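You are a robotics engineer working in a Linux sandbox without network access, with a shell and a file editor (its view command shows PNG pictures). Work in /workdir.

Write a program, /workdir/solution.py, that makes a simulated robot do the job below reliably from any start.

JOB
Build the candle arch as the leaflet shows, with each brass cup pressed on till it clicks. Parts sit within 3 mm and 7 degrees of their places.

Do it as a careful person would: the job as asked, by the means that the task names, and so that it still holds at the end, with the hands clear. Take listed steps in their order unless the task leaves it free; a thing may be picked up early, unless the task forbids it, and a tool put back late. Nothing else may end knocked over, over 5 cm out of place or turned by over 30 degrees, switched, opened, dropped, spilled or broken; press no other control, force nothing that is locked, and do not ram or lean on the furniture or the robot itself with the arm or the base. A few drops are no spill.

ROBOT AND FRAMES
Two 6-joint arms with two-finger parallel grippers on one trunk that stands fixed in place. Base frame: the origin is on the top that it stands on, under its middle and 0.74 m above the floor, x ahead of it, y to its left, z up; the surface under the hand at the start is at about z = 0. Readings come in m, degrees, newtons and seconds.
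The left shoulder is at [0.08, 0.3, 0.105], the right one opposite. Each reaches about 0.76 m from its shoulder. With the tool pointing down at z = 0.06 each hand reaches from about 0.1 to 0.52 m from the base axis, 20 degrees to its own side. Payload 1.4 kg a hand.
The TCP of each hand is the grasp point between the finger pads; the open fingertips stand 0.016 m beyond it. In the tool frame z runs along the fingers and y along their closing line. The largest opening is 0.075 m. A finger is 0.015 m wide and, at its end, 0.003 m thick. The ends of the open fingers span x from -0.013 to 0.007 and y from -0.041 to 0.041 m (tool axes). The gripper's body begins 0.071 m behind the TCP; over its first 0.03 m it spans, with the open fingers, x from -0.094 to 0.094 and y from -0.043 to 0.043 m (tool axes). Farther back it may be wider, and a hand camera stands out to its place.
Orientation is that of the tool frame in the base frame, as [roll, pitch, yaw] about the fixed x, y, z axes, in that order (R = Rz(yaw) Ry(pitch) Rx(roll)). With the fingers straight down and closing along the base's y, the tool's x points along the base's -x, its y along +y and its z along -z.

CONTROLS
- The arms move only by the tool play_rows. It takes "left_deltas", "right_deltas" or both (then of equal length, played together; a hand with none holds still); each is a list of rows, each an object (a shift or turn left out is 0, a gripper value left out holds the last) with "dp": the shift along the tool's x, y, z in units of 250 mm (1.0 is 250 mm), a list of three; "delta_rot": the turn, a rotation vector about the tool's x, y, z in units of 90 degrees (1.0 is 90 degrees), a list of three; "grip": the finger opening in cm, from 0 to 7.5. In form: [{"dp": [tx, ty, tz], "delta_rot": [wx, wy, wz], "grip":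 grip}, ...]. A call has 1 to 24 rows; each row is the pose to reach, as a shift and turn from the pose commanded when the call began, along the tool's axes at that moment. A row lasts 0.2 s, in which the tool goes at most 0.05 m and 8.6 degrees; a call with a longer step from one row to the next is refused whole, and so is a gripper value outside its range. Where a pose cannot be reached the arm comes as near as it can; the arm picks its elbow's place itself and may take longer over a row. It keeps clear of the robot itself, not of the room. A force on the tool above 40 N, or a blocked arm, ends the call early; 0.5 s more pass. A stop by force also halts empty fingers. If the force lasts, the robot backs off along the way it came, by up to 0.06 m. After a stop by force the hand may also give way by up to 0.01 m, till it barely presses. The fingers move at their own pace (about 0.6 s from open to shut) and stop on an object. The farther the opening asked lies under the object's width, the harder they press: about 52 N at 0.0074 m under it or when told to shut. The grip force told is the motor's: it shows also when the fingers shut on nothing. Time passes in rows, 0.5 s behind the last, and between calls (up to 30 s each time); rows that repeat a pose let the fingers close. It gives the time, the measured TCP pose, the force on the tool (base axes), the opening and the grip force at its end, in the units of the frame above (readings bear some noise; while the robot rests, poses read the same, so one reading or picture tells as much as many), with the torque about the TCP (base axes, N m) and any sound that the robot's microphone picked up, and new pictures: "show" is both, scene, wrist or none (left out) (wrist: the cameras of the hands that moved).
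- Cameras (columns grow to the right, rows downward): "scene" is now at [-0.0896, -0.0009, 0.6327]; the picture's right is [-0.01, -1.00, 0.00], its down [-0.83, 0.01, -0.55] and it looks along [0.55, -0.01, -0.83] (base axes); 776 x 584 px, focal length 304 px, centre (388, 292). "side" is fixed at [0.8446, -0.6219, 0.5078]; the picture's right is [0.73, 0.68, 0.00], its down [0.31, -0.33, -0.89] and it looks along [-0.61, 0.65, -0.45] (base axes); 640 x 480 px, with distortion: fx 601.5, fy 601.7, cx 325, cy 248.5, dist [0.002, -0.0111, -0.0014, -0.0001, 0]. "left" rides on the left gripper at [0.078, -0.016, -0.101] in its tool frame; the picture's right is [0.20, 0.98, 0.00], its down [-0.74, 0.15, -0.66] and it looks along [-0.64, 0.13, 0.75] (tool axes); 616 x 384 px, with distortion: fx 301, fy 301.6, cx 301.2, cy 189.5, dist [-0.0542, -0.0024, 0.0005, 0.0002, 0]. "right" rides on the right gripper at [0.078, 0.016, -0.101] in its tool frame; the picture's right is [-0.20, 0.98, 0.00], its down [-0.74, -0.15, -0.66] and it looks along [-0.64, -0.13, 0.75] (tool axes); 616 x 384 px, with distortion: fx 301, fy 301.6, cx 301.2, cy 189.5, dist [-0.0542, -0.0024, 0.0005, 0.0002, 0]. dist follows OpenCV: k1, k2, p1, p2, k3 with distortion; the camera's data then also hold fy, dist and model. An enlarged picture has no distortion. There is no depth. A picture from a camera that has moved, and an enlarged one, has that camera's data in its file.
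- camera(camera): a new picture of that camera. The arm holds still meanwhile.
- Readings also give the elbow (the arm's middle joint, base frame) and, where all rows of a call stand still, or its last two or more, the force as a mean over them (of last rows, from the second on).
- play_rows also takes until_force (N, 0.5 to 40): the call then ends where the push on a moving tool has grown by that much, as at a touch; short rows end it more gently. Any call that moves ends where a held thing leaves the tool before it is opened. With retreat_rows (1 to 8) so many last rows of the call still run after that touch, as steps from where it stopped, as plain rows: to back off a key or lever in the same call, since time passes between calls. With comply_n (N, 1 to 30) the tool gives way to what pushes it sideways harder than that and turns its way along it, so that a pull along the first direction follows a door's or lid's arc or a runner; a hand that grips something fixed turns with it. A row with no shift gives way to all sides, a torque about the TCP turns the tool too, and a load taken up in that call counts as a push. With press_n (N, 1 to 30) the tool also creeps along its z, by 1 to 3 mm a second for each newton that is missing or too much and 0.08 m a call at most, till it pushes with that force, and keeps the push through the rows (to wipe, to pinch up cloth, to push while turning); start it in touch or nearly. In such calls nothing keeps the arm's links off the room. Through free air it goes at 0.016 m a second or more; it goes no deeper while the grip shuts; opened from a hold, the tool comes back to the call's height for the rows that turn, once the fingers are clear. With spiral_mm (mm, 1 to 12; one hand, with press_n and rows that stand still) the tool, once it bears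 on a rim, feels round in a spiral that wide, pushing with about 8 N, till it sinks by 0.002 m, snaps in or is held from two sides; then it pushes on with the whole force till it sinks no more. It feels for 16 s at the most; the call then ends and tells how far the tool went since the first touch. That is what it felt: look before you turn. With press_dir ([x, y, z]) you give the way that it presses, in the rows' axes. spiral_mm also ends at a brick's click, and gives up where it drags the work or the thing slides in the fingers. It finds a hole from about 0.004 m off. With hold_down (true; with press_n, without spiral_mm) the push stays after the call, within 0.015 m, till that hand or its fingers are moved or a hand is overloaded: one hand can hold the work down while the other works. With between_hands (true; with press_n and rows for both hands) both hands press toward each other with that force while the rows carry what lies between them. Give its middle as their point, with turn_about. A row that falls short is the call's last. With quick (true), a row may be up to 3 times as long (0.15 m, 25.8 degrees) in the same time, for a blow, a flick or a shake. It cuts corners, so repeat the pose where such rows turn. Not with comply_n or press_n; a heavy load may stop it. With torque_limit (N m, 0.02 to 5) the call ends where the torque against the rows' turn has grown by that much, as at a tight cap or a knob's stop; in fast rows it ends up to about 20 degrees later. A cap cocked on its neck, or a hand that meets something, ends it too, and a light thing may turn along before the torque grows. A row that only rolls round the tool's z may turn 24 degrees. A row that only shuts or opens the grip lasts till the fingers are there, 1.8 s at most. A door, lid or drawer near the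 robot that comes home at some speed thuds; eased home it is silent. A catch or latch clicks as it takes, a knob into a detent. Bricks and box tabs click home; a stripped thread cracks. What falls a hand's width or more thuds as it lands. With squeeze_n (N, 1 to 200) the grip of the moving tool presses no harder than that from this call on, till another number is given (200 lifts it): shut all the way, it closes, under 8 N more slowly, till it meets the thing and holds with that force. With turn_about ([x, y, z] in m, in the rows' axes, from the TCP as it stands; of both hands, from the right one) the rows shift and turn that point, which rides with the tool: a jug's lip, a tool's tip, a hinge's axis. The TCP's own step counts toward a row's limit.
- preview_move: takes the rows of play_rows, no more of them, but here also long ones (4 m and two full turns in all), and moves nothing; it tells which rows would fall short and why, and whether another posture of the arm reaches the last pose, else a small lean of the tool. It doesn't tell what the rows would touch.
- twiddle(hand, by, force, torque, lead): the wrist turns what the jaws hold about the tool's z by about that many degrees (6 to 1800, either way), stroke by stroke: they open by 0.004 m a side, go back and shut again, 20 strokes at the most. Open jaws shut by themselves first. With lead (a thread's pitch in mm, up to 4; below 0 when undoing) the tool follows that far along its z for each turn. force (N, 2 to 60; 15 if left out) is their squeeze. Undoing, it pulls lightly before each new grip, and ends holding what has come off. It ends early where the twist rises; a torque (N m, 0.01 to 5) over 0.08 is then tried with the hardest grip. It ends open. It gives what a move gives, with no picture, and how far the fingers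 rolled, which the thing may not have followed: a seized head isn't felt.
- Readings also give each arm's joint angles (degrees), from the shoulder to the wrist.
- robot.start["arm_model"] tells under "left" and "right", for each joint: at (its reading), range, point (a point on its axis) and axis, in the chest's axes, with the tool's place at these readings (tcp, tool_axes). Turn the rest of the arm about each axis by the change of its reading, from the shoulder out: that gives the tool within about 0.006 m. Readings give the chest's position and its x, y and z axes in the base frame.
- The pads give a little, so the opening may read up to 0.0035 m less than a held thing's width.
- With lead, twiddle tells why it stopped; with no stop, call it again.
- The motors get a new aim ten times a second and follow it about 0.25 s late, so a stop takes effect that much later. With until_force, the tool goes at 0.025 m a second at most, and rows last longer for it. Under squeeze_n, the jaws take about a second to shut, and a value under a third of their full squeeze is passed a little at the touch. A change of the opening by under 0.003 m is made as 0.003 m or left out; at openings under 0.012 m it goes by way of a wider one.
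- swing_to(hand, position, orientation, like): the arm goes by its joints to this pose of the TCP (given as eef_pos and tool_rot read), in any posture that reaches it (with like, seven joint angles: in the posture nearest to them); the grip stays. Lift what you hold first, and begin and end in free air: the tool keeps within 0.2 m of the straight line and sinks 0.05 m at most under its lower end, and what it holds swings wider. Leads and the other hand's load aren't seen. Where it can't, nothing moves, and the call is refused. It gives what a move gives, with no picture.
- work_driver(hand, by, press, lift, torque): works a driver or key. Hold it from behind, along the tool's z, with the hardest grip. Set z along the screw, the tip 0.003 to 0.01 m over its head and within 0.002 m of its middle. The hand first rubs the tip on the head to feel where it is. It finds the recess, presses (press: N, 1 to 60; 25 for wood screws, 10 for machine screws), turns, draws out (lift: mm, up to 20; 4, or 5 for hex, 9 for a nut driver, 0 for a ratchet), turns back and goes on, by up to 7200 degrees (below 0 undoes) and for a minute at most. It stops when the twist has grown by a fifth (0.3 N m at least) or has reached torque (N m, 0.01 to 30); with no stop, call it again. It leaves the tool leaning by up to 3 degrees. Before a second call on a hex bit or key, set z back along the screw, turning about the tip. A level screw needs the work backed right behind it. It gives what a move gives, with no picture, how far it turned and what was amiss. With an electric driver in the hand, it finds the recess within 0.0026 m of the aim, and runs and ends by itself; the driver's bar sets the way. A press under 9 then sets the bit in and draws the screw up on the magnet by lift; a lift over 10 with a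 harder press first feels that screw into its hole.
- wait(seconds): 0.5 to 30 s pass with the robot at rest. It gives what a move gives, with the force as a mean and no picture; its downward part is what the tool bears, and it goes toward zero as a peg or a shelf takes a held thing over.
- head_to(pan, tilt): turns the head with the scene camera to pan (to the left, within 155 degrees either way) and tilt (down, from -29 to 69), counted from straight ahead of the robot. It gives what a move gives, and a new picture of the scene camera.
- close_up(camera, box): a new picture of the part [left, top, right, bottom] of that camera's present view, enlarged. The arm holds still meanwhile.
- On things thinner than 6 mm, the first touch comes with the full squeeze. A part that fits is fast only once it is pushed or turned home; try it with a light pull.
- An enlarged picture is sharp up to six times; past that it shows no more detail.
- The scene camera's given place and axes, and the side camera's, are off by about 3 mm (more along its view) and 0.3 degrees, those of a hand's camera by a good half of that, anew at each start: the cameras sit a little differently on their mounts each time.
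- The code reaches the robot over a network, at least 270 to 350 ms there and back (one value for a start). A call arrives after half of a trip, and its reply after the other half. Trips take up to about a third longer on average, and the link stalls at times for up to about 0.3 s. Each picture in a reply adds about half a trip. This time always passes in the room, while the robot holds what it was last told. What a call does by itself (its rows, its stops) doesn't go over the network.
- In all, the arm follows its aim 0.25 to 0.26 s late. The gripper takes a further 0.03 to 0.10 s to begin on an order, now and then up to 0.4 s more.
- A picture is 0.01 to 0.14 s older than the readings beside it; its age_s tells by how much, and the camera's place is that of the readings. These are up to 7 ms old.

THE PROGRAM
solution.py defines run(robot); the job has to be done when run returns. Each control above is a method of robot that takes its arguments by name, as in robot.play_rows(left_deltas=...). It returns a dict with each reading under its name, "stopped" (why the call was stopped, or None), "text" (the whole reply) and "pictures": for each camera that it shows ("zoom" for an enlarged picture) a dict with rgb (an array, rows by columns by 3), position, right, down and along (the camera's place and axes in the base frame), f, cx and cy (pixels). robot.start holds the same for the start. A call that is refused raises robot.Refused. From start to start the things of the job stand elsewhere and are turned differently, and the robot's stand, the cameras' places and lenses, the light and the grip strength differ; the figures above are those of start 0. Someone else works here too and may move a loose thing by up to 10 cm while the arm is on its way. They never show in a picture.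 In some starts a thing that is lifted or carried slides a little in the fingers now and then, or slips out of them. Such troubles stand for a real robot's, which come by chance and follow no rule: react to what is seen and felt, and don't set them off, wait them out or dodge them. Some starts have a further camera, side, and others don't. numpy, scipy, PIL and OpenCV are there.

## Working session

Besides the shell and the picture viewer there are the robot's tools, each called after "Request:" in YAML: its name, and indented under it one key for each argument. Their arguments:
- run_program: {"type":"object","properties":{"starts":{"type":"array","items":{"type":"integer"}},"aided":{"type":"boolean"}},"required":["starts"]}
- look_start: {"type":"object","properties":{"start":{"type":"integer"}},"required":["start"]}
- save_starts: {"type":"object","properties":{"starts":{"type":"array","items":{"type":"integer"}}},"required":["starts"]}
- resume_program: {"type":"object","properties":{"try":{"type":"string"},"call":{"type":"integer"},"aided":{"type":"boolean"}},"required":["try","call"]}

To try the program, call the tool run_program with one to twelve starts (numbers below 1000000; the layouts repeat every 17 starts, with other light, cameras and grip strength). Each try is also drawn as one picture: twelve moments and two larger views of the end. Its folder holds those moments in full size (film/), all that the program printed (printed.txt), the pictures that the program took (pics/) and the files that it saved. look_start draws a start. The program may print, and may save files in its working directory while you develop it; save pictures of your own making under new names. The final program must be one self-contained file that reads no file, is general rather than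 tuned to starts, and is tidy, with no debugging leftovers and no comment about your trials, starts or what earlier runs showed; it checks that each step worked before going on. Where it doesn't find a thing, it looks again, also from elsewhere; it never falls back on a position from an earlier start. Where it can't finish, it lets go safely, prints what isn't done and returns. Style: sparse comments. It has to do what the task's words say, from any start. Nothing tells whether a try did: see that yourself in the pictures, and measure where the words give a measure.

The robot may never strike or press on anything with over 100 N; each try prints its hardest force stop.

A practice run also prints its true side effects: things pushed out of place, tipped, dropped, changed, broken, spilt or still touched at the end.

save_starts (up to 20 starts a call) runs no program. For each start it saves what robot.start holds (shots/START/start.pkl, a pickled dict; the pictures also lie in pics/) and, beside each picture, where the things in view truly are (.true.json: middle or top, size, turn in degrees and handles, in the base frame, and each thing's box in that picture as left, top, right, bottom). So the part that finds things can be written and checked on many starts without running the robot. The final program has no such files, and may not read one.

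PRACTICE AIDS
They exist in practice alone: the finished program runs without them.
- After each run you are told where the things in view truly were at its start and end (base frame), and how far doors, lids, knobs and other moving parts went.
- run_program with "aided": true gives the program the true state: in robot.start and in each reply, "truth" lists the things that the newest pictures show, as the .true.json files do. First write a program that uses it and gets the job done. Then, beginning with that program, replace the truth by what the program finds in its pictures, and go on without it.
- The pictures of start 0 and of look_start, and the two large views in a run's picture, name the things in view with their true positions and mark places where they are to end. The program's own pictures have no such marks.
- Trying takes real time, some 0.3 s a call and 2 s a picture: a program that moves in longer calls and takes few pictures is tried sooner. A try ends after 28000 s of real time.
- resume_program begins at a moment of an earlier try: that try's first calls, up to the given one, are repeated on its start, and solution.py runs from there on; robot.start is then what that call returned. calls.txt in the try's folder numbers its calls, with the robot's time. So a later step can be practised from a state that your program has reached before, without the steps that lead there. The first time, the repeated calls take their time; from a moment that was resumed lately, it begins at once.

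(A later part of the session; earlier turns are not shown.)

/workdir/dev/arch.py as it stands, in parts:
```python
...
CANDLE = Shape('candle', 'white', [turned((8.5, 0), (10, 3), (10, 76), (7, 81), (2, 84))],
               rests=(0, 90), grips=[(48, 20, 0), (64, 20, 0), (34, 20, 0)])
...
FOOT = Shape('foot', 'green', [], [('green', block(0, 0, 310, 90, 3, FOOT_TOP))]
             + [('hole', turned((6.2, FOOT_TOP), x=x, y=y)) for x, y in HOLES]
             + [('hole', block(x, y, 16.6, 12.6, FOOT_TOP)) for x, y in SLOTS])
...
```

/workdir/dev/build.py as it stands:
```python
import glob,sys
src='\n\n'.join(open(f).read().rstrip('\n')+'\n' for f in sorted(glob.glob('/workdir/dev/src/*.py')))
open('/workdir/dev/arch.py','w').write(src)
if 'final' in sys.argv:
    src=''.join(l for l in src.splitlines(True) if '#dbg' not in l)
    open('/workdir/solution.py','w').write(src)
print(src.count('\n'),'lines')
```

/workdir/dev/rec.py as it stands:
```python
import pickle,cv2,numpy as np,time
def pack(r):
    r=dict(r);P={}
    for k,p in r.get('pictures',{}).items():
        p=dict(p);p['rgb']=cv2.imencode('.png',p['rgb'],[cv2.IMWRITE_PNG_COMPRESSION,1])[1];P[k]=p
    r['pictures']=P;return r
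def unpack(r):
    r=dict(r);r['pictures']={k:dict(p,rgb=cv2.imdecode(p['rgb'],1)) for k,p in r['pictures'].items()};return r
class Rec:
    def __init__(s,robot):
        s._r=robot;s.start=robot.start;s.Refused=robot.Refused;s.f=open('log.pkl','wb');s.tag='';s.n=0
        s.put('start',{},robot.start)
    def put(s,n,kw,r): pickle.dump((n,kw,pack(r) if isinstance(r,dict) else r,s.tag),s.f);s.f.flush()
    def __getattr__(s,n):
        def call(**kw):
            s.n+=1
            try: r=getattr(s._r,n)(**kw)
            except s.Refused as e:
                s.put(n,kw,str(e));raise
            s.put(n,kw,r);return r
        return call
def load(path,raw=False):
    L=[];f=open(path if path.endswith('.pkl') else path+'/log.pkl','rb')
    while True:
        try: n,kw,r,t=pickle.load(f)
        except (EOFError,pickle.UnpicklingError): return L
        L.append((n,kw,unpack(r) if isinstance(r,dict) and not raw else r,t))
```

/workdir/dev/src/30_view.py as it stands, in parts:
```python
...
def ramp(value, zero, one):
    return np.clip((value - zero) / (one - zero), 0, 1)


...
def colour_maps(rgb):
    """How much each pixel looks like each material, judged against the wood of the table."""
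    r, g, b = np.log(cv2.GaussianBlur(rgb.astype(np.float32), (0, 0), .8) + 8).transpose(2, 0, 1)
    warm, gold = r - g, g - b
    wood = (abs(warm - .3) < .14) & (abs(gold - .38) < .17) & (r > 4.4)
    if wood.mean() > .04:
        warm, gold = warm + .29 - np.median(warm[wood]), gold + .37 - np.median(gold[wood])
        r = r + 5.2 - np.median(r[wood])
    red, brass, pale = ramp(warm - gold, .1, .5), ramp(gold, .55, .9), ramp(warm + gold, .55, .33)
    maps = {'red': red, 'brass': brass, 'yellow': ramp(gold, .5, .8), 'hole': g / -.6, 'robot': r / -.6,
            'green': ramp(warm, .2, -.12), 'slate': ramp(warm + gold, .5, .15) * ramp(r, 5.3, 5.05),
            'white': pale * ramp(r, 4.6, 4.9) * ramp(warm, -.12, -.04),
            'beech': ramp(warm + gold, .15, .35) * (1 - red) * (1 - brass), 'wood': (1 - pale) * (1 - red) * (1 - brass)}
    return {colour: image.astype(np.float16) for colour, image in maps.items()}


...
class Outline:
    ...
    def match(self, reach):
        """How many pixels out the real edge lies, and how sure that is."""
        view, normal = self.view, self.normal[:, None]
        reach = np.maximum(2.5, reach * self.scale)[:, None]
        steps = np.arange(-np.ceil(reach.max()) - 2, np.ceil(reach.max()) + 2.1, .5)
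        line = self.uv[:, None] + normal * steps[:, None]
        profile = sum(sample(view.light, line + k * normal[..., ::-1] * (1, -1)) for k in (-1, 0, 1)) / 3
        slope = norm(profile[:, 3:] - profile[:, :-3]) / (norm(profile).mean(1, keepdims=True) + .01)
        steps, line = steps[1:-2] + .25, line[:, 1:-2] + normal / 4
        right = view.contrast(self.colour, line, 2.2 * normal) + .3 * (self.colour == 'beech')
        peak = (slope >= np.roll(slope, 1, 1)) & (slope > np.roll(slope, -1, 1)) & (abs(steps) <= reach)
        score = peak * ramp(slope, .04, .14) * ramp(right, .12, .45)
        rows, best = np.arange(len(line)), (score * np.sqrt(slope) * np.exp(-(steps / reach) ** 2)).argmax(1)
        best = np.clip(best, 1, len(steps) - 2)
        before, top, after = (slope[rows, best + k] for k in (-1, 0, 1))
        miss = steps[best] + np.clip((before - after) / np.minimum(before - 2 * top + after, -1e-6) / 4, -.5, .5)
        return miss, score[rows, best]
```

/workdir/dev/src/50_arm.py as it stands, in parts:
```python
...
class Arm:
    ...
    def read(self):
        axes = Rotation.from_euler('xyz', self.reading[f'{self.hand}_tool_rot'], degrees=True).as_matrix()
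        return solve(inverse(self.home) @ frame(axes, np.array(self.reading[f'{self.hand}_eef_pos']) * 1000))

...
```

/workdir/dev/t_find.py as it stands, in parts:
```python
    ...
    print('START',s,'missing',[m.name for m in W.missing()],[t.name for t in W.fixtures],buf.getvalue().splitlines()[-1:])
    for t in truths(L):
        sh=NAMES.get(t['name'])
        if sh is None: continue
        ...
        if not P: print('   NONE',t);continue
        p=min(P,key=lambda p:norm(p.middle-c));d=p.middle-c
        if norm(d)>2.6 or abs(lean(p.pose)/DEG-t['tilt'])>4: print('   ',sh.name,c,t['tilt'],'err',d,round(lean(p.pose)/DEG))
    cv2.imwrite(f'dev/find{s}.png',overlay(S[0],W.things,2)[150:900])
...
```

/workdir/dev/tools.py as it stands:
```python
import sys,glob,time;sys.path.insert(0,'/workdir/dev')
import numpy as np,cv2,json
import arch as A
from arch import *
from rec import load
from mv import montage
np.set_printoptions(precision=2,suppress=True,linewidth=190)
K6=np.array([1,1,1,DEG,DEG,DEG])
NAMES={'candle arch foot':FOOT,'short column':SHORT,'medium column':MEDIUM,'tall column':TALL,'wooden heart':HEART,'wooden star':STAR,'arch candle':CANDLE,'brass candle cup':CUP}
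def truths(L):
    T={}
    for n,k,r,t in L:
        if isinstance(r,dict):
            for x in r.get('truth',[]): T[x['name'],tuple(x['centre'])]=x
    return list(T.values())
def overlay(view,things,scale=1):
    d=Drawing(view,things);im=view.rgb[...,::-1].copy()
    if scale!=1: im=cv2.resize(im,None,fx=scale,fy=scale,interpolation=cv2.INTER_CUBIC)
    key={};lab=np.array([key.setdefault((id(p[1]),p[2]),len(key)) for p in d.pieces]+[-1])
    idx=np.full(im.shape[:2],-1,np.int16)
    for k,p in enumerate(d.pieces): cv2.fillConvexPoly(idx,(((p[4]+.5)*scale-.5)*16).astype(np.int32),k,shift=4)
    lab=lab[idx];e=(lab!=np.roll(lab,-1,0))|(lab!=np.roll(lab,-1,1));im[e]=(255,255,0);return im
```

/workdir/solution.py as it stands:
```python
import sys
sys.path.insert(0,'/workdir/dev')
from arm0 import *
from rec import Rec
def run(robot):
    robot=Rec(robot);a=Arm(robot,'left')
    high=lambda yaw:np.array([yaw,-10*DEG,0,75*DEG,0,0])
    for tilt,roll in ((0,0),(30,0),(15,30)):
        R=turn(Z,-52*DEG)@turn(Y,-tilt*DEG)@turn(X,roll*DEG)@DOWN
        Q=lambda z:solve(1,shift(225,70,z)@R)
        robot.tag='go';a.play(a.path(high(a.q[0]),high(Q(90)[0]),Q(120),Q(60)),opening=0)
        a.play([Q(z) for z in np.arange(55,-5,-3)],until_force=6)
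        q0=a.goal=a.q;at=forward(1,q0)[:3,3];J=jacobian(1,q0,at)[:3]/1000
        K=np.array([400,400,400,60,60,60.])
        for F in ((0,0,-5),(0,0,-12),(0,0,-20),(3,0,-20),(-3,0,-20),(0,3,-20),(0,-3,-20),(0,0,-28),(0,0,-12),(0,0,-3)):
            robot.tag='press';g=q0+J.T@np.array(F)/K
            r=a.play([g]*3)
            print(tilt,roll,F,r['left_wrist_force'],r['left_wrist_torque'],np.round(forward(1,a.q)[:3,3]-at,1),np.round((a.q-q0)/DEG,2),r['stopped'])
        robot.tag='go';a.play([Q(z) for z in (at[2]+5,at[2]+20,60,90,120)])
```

```bash
cd /workdir && python3 - <<'E'
p='/workdir/dev/src/30_view.py';s=open(p).read()
s=s.replace('''        warm, gold = warm + .29 - np.median(warm[wood]), gold + .37 - np.median(gold[wood])
        r = r + 5.2 - np.median(r[wood])
    red, brass, pale = ramp(warm - gold, .1, .5), ramp(gold, .55, .9), ramp(warm + gold, .55, .33)
''','''        cast = np.clip((.29, .37) - np.percentile([warm[wood], gold[wood]], 60, axis=1), -.04, .04)
        warm, gold, r = warm + cast[0], gold + cast[1], r + 5.2 - np.median(r[wood])
    red, brass, pale = ramp(warm - gold, .1, .5), ramp(gold, .55, .9), ramp(warm + gold, .55, .35)
''')
s=s.replace("'white': pale * ramp(r, 4.6, 4.9) * ramp(warm, -.12, -.04),","'white': pale * ramp(r + 1.5 * np.clip(warm + gold, 0, .25), 4.8, 5.05) * ramp(warm, -.12, -.04),")
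s=s.replace("+ .3 * (self.colour == 'beech')","+ .3 * (self.colour in ('beech', 'white'))")
open(p,'w').write(s)
p='/workdir/dev/t_find.py';s=open(p).read()
s=s.replace("    for t in truths(L):\n        sh=","    g=W.fixtures[FOOT].middle-np.array([t for t in truths(L) if 'foot' in t['name']][0]['centre'])*1000;print('  gauge',g,buf.getvalue().split('stock')[-1].split('views')[0]);print('  ',[l for l in buf.getvalue().splitlines() if l[:4] in('cali','fixt')])\n    for t in truths(L):\n        sh=")
s=s.replace("d=p.middle-c\n","d=p.middle-c-g+(0,0,2*(sh is CANDLE))\n")
open(p,'w').write(s)
E
python3 dev/build.py; (python3 dev/t_find.py 0 1 2 3 6 7 > /tmp/a.txt 2>&1 & python3 dev/t_find.py 9 10 11 13 14 16 > /tmp/b.txt 2>&1; wait); cat /tmp/a.txt /tmp/b.txt
```

```text
968 lines
START 0 missing [] ['foot', 'wood tray', 'candle tray', 'leaflet', 'basket'] ['times 1.7 5.0 2.4 8.1']
  gauge [-2.67  4.26  0.  ]  [0.67 0.56 0.79 0.86 0.86 0.84 0.86 0.8  0.72] 
   ['fixture foot [1.93 0.5 ]', 'fixture wood tray [2.34 1.41 0.65 0.62]', 'fixture candle tray [2.05 1.  ]', 'calibrate left 7 [0.9 1.5 0.8 1.5 0.8 1.1 1.4] [ 0.5  0.6  0.3  0.7 -1.5  2.3] [ 1.9  6.  -1.8]', 'calibrate right 7 [1.  1.  0.8 1.6 0.5 1.4 1.5] [-0.1  0.4 -0.2 -3.5  2.   2.4] [-15.5   1.4   1.3]']
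START 1 missing ['cup'] ['foot', 'wood tray', 'candle tray', 'leaflet', 'basket'] ['times 1.7 4.4 4.1 8.5']
  gauge [-0.63  2.69  0.  ]  [0.6  0.71 0.85 0.8  0.76 0.76 0.82 0.82 0.78] 
   ['fixture foot [1.95 0.51]', 'fixture wood tray [2.68 1.24 0.48 0.47]', 'fixture candle tray [2.24 0.67]', 'calibrate left 7 [0.9 1.8 0.7 1.2 1.  0.4 1.4] [-0.   0.9  0.2  0.7  0.1  2.5] [ 5.   1.4 -1.4]', 'calibrate right 7 [1.3 2.3 0.6 0.7 1.  1.4 0.9] [-0.1 -0.1  0.1 -1.7  0.4  5.1] [-7.2 -1.6 -0.8]']
START 2 missing [] ['foot', 'wood tray', 'candle tray', 'leaflet', 'basket'] ['times 1.6 4.8 2.7 8.1']
  gauge [-1.35  1.63  0.  ]  [0.75 0.65 0.84 0.89 0.81 0.86 0.86 0.81 0.74] 
   ['fixture foot [1.95 0.43]', 'fixture wood tray [2.35 1.15 0.51 0.47]', 'fixture candle tray [2.07 0.73]', 'calibrate left 7 [0.4 1.9 1.2 1.3 0.8 1.6 1.8] [ 0.   0.8  0.1 -1.4  0.1 -0.2] [-6.   1.6 -0.2]', 'calibrate right 7 [1.9 2.4 1.1 1.1 1.5 1.9 2.6] [-0.2 -0.2  0.3  4.3  1.8  1.8] [16.4 -0.3 -1.8]']
    short column [485. 252.  11.] 90 err [ 7.73  2.36 -0.25] 90
START 3 missing ['cup'] ['foot', 'wood tray', 'candle tray', 'leaflet', 'basket'] ['times 1.8 4.2 2.7 9.8']
  gauge [ 2.27 -0.21  0.  ]  [0.68 0.56 0.79 0.9  0.81 0.81 0.85 0.82 0.75] 
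   ['fixture foot [0.47 1.94]', 'fixture wood tray [2.55 1.5  0.29 0.35]', 'fixture candle tray [1.91 0.49]', 'calibrate left 7 [1.  1.4 0.8 0.8 0.8 0.4 1.5] [-0.3  0.9  0.2  1.9  0.1  1.6] [13.4  0.8 -1.2]', 'calibrate right 7 [0.8 1.4 1.1 1.1 0.9 1.1 2. ] [ 0.   0.4  0.  -1.8 -0.1 -1.8] [-5.3  1.3 -0.3]']
START 6 missing [] ['foot', 'wood tray', 'candle tray', 'leaflet', 'basket'] ['times 1.7 4.3 3.2 9.7']
  gauge [5.47 2.28 0.  ]  [0.73 0.6  0.79 0.84 0.81 0.81 0.76 0.83 0.73] 
   ['fixture foot [0.47 1.97]', 'fixture wood tray [1.26 2.45 0.6  0.71]', 'fixture candle tray [2.74 0.77]', 'calibrate left 7 [1.9 2.4 0.9 3.5 1.4 1.7 1.7] [-0.4  1.4 -0.1  1.6  2.1  1.6] [10.7  1.3 -0.7]', 'calibrate right 7 [3.5 1.6 2.1 1.7 1.5 1.3 0.9] [-0.1  0.2 -0.2 -6.5  0.4  1.6] [-21.7  -1.6   0.8]']
    short column [471. 296.  11.] 90 err [ 1.12 12.39  1.09] 61
START 7 missing [] ['foot', 'wood tray', 'candle tray', 'leaflet', 'basket'] ['times 1.7 5.1 4.3 8.6']
  gauge [-1.46 -1.42  0.  ]  [0.72 0.55 0.75 0.82 0.79 0.83 0.85 0.78 0.76] 
   ['fixture foot [1.96 0.48]', 'fixture wood tray [2.5  1.4  0.53 0.48]', 'fixture candle tray [2.46 0.77]', 'calibrate left 7 [1.2 1.2 1.3 0.8 1.2 0.8 1.2] [-0.3  0.1  0.2  0.9  1.2 -8.6] [ 4.5  2.3 -1.4]', 'calibrate right 7 [1.6 1.4 0.6 1.1 0.8 0.6 1.3] [-0.2  1.  -0.  -0.2  0.6  0.2] [ 0.2 -2.5 -0.1]']
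    medium column [287. 604.  11.] 90 err [-3.26 10.8  -0.56] 90
START 9 missing ['cup'] ['foot', 'wood tray', 'candle tray', 'leaflet', 'basket'] ['times 1.7 4.7 1.9 9.3']
  gauge [-2.7  -1.03  0.  ]  [0.56 0.54 0.76 0.86 0.85 0.8  0.84 0.78 0.69] 
   ['fixture foot [0.47 1.96]', 'fixture wood tray [2.46 1.38 0.6  0.58]', 'fixture candle tray [2.44 0.79]', 'calibrate left 7 [0.9 2.  1.6 1.  0.6 1.6 2.6] [-0.3  0.3  0.   1.5  0.8 -1.7] [ 5.8 -0.5 -0.2]', 'calibrate right 7 [2.  1.1 0.8 0.9 0.9 1.5 1.4] [ 0.   0.3  0.1 -0.7 -0.9 -2.2] [-3.9  1.2 -0.7]']
    cup [ 233. -103.   17.] 43 err [ 50.81 -90.48   5.94] 0
    cup [ 171. -216.   16.] 25 err [-1.73  0.64 -2.44] 179
START 10 missing ['cup'] ['foot', 'wood tray', 'candle tray', 'leaflet', 'basket'] ['times 1.9 4.9 4.5 9.0']
  gauge [-0.91  0.84  0.  ]  [0.69 0.65 0.85 0.9  0.82 0.82 0.8  0.84 0.81] 
   ['fixture foot [0.47 1.95]', 'fixture wood tray [2.51 1.34 0.65 0.67]', 'fixture candle tray [2.49 0.73]', 'calibrate left 7 [1.3 2.2 0.8 1.9 1.  0.7 1.6] [ 0.4  0.6  0.2  3.8 -0.3 -1.9] [14.   4.4 -1. ]', 'calibrate right 7 [2.8 5.2 1.9 0.8 1.6 0.7 2.4] [ 0.6  0.6 -0.2 -6.1 -1.1 -2.4] [-24.3   5.3   0.9]']
    cup [ 227. -213.   17.] 33 err [107.16 -33.65   5.46] 0
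START 11 missing ['cup'] ['foot', 'wood tray', 'candle tray', 'leaflet', 'basket'] ['times 1.6 4.8 2.2 8.1']
  gauge [-0.66  1.72  0.  ]  [0.76 0.66 0.76 0.82 0.79 0.8  0.8  0.89 0.83] 
   ['fixture foot [0.48 1.94]', 'fixture wood tray [0.7  0.67 2.24 1.44]', 'fixture candle tray [2.35 1.04]', 'calibrate left 7 [1.5 1.2 1.3 1.4 2.  0.7 0.9] [-0.1  0.7  0.1  0.3 -0.6  0.8] [ 1.   3.  -0.7]', 'calibrate right 7 [2.2 1.3 0.8 0.8 1.4 1.4 1.4] [ 0.2  1.3 -0.  -4.  -0.2  3.3] [-17.1   0.5  -0.4]']
    cup [ 91. -76.  14.] 0 err [167.81  81.5    8.69] 0
START 13 missing [] ['foot', 'wood tray', 'candle tray', 'leaflet', 'basket'] ['times 2.3 4.8 2.4 9.0']
  gauge [-0.48 -3.48  0.  ]  [0.66 0.67 0.82 0.9  0.81 0.76 0.78 0.78 0.74] 
   ['fixture foot [0.54 1.96]', 'fixture wood tray [2.54 1.32 0.55 0.63]', 'fixture candle tray [2.68 0.85]', 'calibrate left 7 [1.3 2.  1.6 1.6 0.7 1.8 1. ] [ 0.5  0.4 -0.  -1.4 -2.9  2.5] [-4.3  0.8 -0.1]', 'calibrate right 7 [1.1 1.5 1.1 0.6 0.8 1.7 1. ] [ 0.2  0.8  0.  -0.6 -1.5 -0.4] [-3.   0.4 -0. ]']
    medium column [490. 444.  11.] 90 err [ 3.98  1.13 -0.4 ] 90
    medium column [320. 460.  11.] 90 err [ 3.22  8.99 -0.4 ] 90
    heart [267. 382.  34.] 0 err [2.69 1.65 0.  ] 0
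    candle [ 415. -423.   52.] 0 err [-2.66  0.51  0.  ] 0
START 14 missing [] ['foot', 'wood tray', 'candle tray', 'leaflet', 'basket'] ['times 2.3 5.1 3.5 9.2']
  gauge [-0.65  0.07  0.  ]  [0.68 0.62 0.87 0.89 0.82 0.83 0.86 0.82 0.72] 
   ['fixture foot [1.87 0.37]', 'fixture wood tray [2.61 1.5  0.55 0.54]', 'fixture candle tray [2.39 0.95]', 'calibrate left 7 [0.9 1.2 1.1 1.1 1.1 0.9 1.9] [-0.7  0.6  0.1  1.   2.5 -1.1] [ 6.  -3.9 -0.3]', 'calibrate right 7 [1.1 1.3 1.3 1.1 1.1 0.6 1.2] [ 0.   0.5 -0.1 -1.7 -0.8 -2.8] [-8.   0.5  0.8]']
START 16 missing ['cup'] ['foot', 'wood tray', 'candle tray', 'leaflet', 'basket'] ['times 1.7 4.8 2.5 7.6']
  gauge [-1.24  0.47  0.  ]  [0.58 0.51 0.73 0.8  0.82 0.85 0.86 0.84 0.74] 
   ['fixture foot [1.9  0.47]', 'fixture wood tray [2.01 1.12 0.46 0.51]', 'fixture candle tray [2.5  0.71]', 'calibrate left 7 [1.2 1.2 1.2 1.7 0.8 1.4 1.1] [-0.1  0.5  0.2 -1.   0.2  2.1] [-4.5 -2.7 -1.4]', 'calibrate right 7 [1.3 1.4 1.2 1.9 1.  1.  1.4] [-0.2  0.3 -0.1 -2.7  1.7 -2.5] [-9.8 -1.8  0.6]']
    cup [222. -74.  17.] 29 err [ 78.72 -52.53   5.69] 1
```

```bash
cd /workdir
(python3 dev/t_find.py v 7 1 > /tmp/a.txt 2>&1 & python3 dev/t_find.py v 9 11 > /tmp/b.txt 2>&1; wait); cat /tmp/a.txt /tmp/b.txt | grep -v "^fixture\|^calib\|^stock\|gauge\|^   \['" | sed 's/np.float64//g' | cut -c1-200
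```

```text
  guesses [('cup', (5.4), 0), ('cup', (5.0), 48)]
    fit cup [352.3 -67.7  22.4] 1 0.66 0.66 1.54
    fit cup [348.7 -63.6  25. ] 48 0.4 0.4 0.89
  guesses [('cup', (4.5), 0), ('cup', (4.4), 113)]
    fit cup [ 331.1 -249.1   22.5] 1 0.73 0.73 1.55
    fit cup [ 327.2 -247.9   25.6] 112 0.28 0.28 0.58
  guesses [('cup', (4.3), 0), ('cup', (4.2), 0)]
    fit cup [ 267.6 -186.3   22.7] 0 0.69 0.69 1.42
    fit cup [ 267.6 -186.3   22.7] 0 0.67 0.67 1.37
  guesses [('cup', (4.1), 0), ('cup', (4.1), 0)]
    fit cup [290.4 -83.   22.4] 1 0.69 0.69 1.41
    fit cup [290.4 -83.   22.4] 1 0.7 0.7 1.41
  guesses [('cup', (3.3), 0), ('cup', (3.1), 48)]
    fit cup [ 160.5 -183.    14.4] 0 0.73 0.73 1.33
    fit cup [ 159.8 -183.1   16.2] 49 0.3 0.3 0.53
  guesses [('short column', (3.4), 0), ('short column', (3.2), 0), ('medium column', (5.4), 0), ('medium column', (5.4), 0)]
    fit medium column [340.7 328.3  47.2] 0 0.87 0.85 1.98
    fit medium column [340.7 328.3  47.1] 0 0.88 0.86 1.98
  guesses [('short column', (2.5), 0), ('short column', (2.5), 0), ('medium column', (-1.0), 0), ('medium column', (2.9), 45)]
    fit short column [405.4 448.7  34.8] 0 0.79 0.75 1.19
    fit short column [405.4 448.7  34.8] 0 0.79 0.75 1.19
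    fit medium column [402.9 446.6  34.9] 41 0.34 0.31 0.5
    fit medium column [397.8 442.8  40.8] 138 0.34 0.3 0.49
  guesses [('short column', (2.5), 0), ('short column', (2.5), 0), ('medium column', (-0.3), 0), ('medium column', (2.7), 48)]
    fit short column [410.2 508.7  34.5] 1 0.81 0.76 1.2
    fit short column [410.3 508.7  34.5] 1 0.81 0.75 1.19
    fit medium column [405.6 505.   39. ] 44 0.31 0.26 0.41
    fit medium column [403.  501.9  43.3] 135 0.32 0.28 0.44
  guesses [('medium column', (-3.2), 0), ('medium column', (2.3), 90)]
    fit medium column [280.5 623.4  10.4] 90 0.46 0.39 0.59
    fit medium column [281.8 614.4  10.4] 90 0.52 0.47 0.72
  guesses [('medium column', (-2.6), 0), ('medium column', (-0.4), 52)]
times 1.5 4.9 2.9 9.5
START 7 missing ['medium column'] ['foot', 'wood tray', 'candle tray', 'leaflet', 'basket'] []
   []
    medium column [287. 604.  11.] 90 err [  55.54 -274.32   36.13] 0
  guesses [('cup', (4.9), 0), ('cup', (4.9), 0)]
    fit cup [ 253.3 -264.2   22.1] 1 0.68 0.68 1.5
    fit cup [ 253.3 -264.2   22. ] 1 0.69 0.69 1.52
  guesses [('cup', (4.4), 0), ('cup', (4.7), 113)]
    fit cup [ 324.7 -276.5   22. ] 0 0.68 0.68 1.42
    fit cup [ 322.2 -270.9   25.3] 113 0.27 0.27 0.58
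  guesses [('cup', (4.4), 0), ('cup', (4.4), 0)]
    fit cup [ 193.4 -338.1   13.7] 0 0.68 0.68 1.43
    fit cup [ 193.4 -338.    13.8] 0 0.69 0.69 1.45
  guesses [('cup', (3.0), 0), ('cup', (2.9), 48)]
    fit cup [ 322.6 -453.7   22.2] 1 0.69 0.69 1.2
    fit cup [ 320.4 -450.2   25.6] 48 0.32 0.32 0.55
  guesses [('cup', (1.2), 0), ('cup', (1.5), 48)]
    fit cup [ 221.8 -465.5   21.6] 0 0.23 0.23 0.25
    fit cup [ 216.9 -468.3   17.6] 48 0.19 0.19 0.23
  guesses [('cup', (0.0), 0), ('cup', (0.0), 26)]
  guesses [('short column', (4.0), 0), ('short column', (3.8), 0), ('medium column', (5.2), 0), ('medium column', (4.8), 0)]
    fit short column [354.6 229.   34.8] 0 0.9 0.91 1.83
    fit short column [354.6 229.   34.7] 1 0.91 0.92 1.78
    fit medium column [417.7 130.9  38.9] 0 0.85 0.77 1.75
    fit medium column [419.8 374.   47.3] 0 0.9 0.87 1.91
  guesses [('short column', (3.4), 0), ('short column', (3.6), 46), ('medium column', (4.7), 0), ('medium column', (4.6), 0)]
    fit short column [417.5 130.9  27. ] 0 0.59 0.49 0.91
    fit short column [356.4 232.   29.1] 46 0.29 0.26 0.47
    fit short column [352.4 226.7  36.1] 138 0.28 0.26 0.47
    fit medium column [417.6 130.9  38.9] 0 0.84 0.76 1.64
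    fit medium column [417.7 130.9  38.9] 0 0.85 0.76 1.64
  guesses [('short column', (3.9), 0), ('short column', (3.8), 44)]
    fit short column [354.6 229.   34.8] 0 0.9 0.9 1.78
    fit short column [354.5 229.7  31.5] 41 0.29 0.27 0.5
    fit short column [351.3 224.1  37.9] 143 0.32 0.28 0.53
  guesses [('short column', (1.8), 0), ('short column', (1.8), 0)]
    fit short column [361.7 329.1  35.1] 0 0.85 0.86 1.15
    fit short column [361.7 329.1  35. ] 0 0.85 0.86 1.15
times 1.7 4.7 3.6 9.0
START 1 missing ['cup'] ['foot', 'wood tray', 'candle tray', 'leaflet', 'basket'] []
   []
  guesses [('cup', (6.3), 0), ('cup', (6.2), 48)]
    fit cup [ 281.1 -194.5   22.9] 0 0.68 0.68 1.72
    fit cup [ 276.4 -194.1   25. ] 49 0.34 0.34 0.85
  guesses [('cup', (3.3), 0), ('cup', (3.3), 113)]
    fit cup [ 231.3 -104.5   13.4] 0 0.34 0.34 0.62
    fit cup [ 227.5 -102.7   17.5] 113 0.28 0.28 0.51
  guesses [('cup', (2.5), 0), ('cup', (2.6), 180)]
    fit cup [ 161.9 -215.5   13.6] 0 0.2 0.2 0.32
    fit cup [ 166.6 -216.4   13.6] 179 0.56 0.56 0.89
  guesses [('cup', (1.7), 0), ('cup', (1.7), 48)]
    fit cup [ 215.  -318.8   22.4] 1 0.75 0.75 0.97
    fit cup [ 213.1 -312.8   25.9] 48 0.34 0.34 0.43
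  guesses [('cup', (1.3), 0), ('cup', (1.5), 48)]
    fit cup [ 306.6 -339.3   21.7] 1 0.7 0.7 0.79
    fit cup [ 305.  -333.2   25.8] 48 0.29 0.29 0.36
  guesses [('cup', (-0.2), 0), ('cup', (1.0), 113)]
    fit cup [220.  -77.9  33.7] 113 0.21 0.21 0.2
  guesses [('cup', (-5.4), 0), ('cup', (-3.6), 77)]
  guesses [('short column', (3.7), 0), ('short column', (3.7), 0), ('medium column', (4.7), 0), ('medium column', (4.3), 0)]
    fit short column [404.2 476.8  27.2] 0 0.59 0.52 0.99
    fit short column [404.2 476.8  27.2] 0 0.59 0.52 0.99
    fit medium column [404.1 476.7  39.3] 0 0.81 0.76 1.65
    fit medium column [259.2 481.1  46.9] 0 0.89 0.86 1.79
  guesses [('short column', (3.6), 0), ('short column', (3.5), 0), ('medium column', (4.7), 0), ('medium column', (4.2), 0)]
    fit short column [320.7 280.7  34.8] 1 0.89 0.89 1.69
    fit short column [404.2 476.9  27.2] 0 0.58 0.51 0.96
    fit medium column [404.2 476.8  39.2] 0 0.81 0.76 1.65
    fit medium column [404.2 476.8  39.2] 0 0.81 0.76 1.55
  guesses [('short column', (3.2), 0), ('short column', (3.2), 0), ('medium column', (5.5), 0), ('medium column', (5.3), 0)]
    fit medium column [404.1 476.7  39.2] 0 0.81 0.76 1.78
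    fit medium column [404.2 476.8  39.2] 0 0.8 0.75 1.73
  guesses [('short column', (1.7), 0), ('short column', (1.6), 32)]
    fit short column [345.2 507.9  34.9] 1 0.82 0.77 1.0
    fit short column [349.5 512.7  25.9] 33 0.41 0.36 0.42
    fit short column [346.6 509.5  32.8] 146 0.4 0.34 0.41
times 1.6 4.6 2.0 10.4
START 9 missing ['cup'] ['foot', 'wood tray', 'candle tray', 'leaflet', 'basket'] []
   []
    cup [ 233. -103.   17.] 43 err [ 50.81 -90.48   5.94] 0
    cup [ 171. -216.   16.] 25 err [-1.73  0.64 -2.44] 179
  guesses [('cup', (5.5), 0), ('cup', (5.5), 0)]
    fit cup [351.1   4.3  22.4] 1 0.75 0.75 1.77
    fit cup [351.1   4.3  22.4] 1 0.76 0.76 1.78
  guesses [('cup', (4.9), 0), ('cup', (4.7), 113)]
    fit cup [258.4   7.3  22.7] 0 0.7 0.7 1.55
    fit cup [257.8   7.   23.5] 115 0.37 0.37 0.81
  guesses [('cup', (4.6), 0), ('cup', (4.3), 48)]
    fit cup [287.  -79.8  22.8] 0 0.76 0.76 1.63
    fit cup [289.8 -78.1  25.4] 48 0.13 0.13 0.27
  guesses [('cup', (2.2), 0), ('cup', (2.2), 48)]
    fit cup [ 271.1 -156.7   22.1] 1 0.71 0.71 1.05
    fit cup [ 264.6 -153.4   25.3] 48 0.33 0.33 0.48
  guesses [('cup', (0.7), 0), ('cup', (0.7), 96)]
    fit cup [ 92.  -74.   13.5] 0 0.0 0.0 0.0
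    fit cup [101.2 -76.   19.1] 97 0.45 0.45 0.36
  guesses [('cup', (0.1), 0), ('cup', (0.1), 65)]
    fit cup [ 65.7 -70.6  13.5] 0 0.0 0.0 0.0
    fit cup [ 64.9 -64.6  20. ] 65 0.0 0.0 0.0
  guesses [('cup', (0.0), 0), ('cup', (0.0), 48)]
  guesses [('short column', (5.8), 0), ('short column', (5.8), 0), ('medium column', (8.5), 0), ('medium column', (8.6), 0)]
    fit medium column [390.  428.7  46.9] 0 0.89 0.86 2.5
    fit medium column [390.  428.7  46.9] 0 0.89 0.86 2.51
  guesses [('short column', (4.7), 0), ('short column', (4.7), 0), ('medium column', (7.6), 0), ('medium column', (7.6), 0)]
    fit medium column [383.4 470.6  47. ] 0 0.89 0.86 2.36
    fit medium column [383.4 470.6  47. ] 0 0.89 0.85 2.35
  guesses [('short column', (1.8), 0), ('short column', (1.8), 33)]
    fit short column [368.8 607.2  34.9] 0 0.87 0.87 1.16
    fit short column [402.8 652.8  35.4] 32 0.37 0.35 0.45
    fit short column [398.5 651.1  42.1] 145 0.33 0.3 0.39
  guesses [('short column', (2.0), 0), ('short column', (2.0), 0)]
    fit short column [400.7 652.1  34.8] 0 0.87 0.84 1.19
    fit short column [400.7 652.2  34.7] 1 0.87 0.84 1.19
times 1.6 4.9 3.8 8.7
START 11 missing ['cup'] ['foot', 'wood tray', 'candle tray', 'leaflet', 'basket'] []
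   []
    cup [ 91. -76.  14.] 0 err [167.83  81.49   8.66] 0
```

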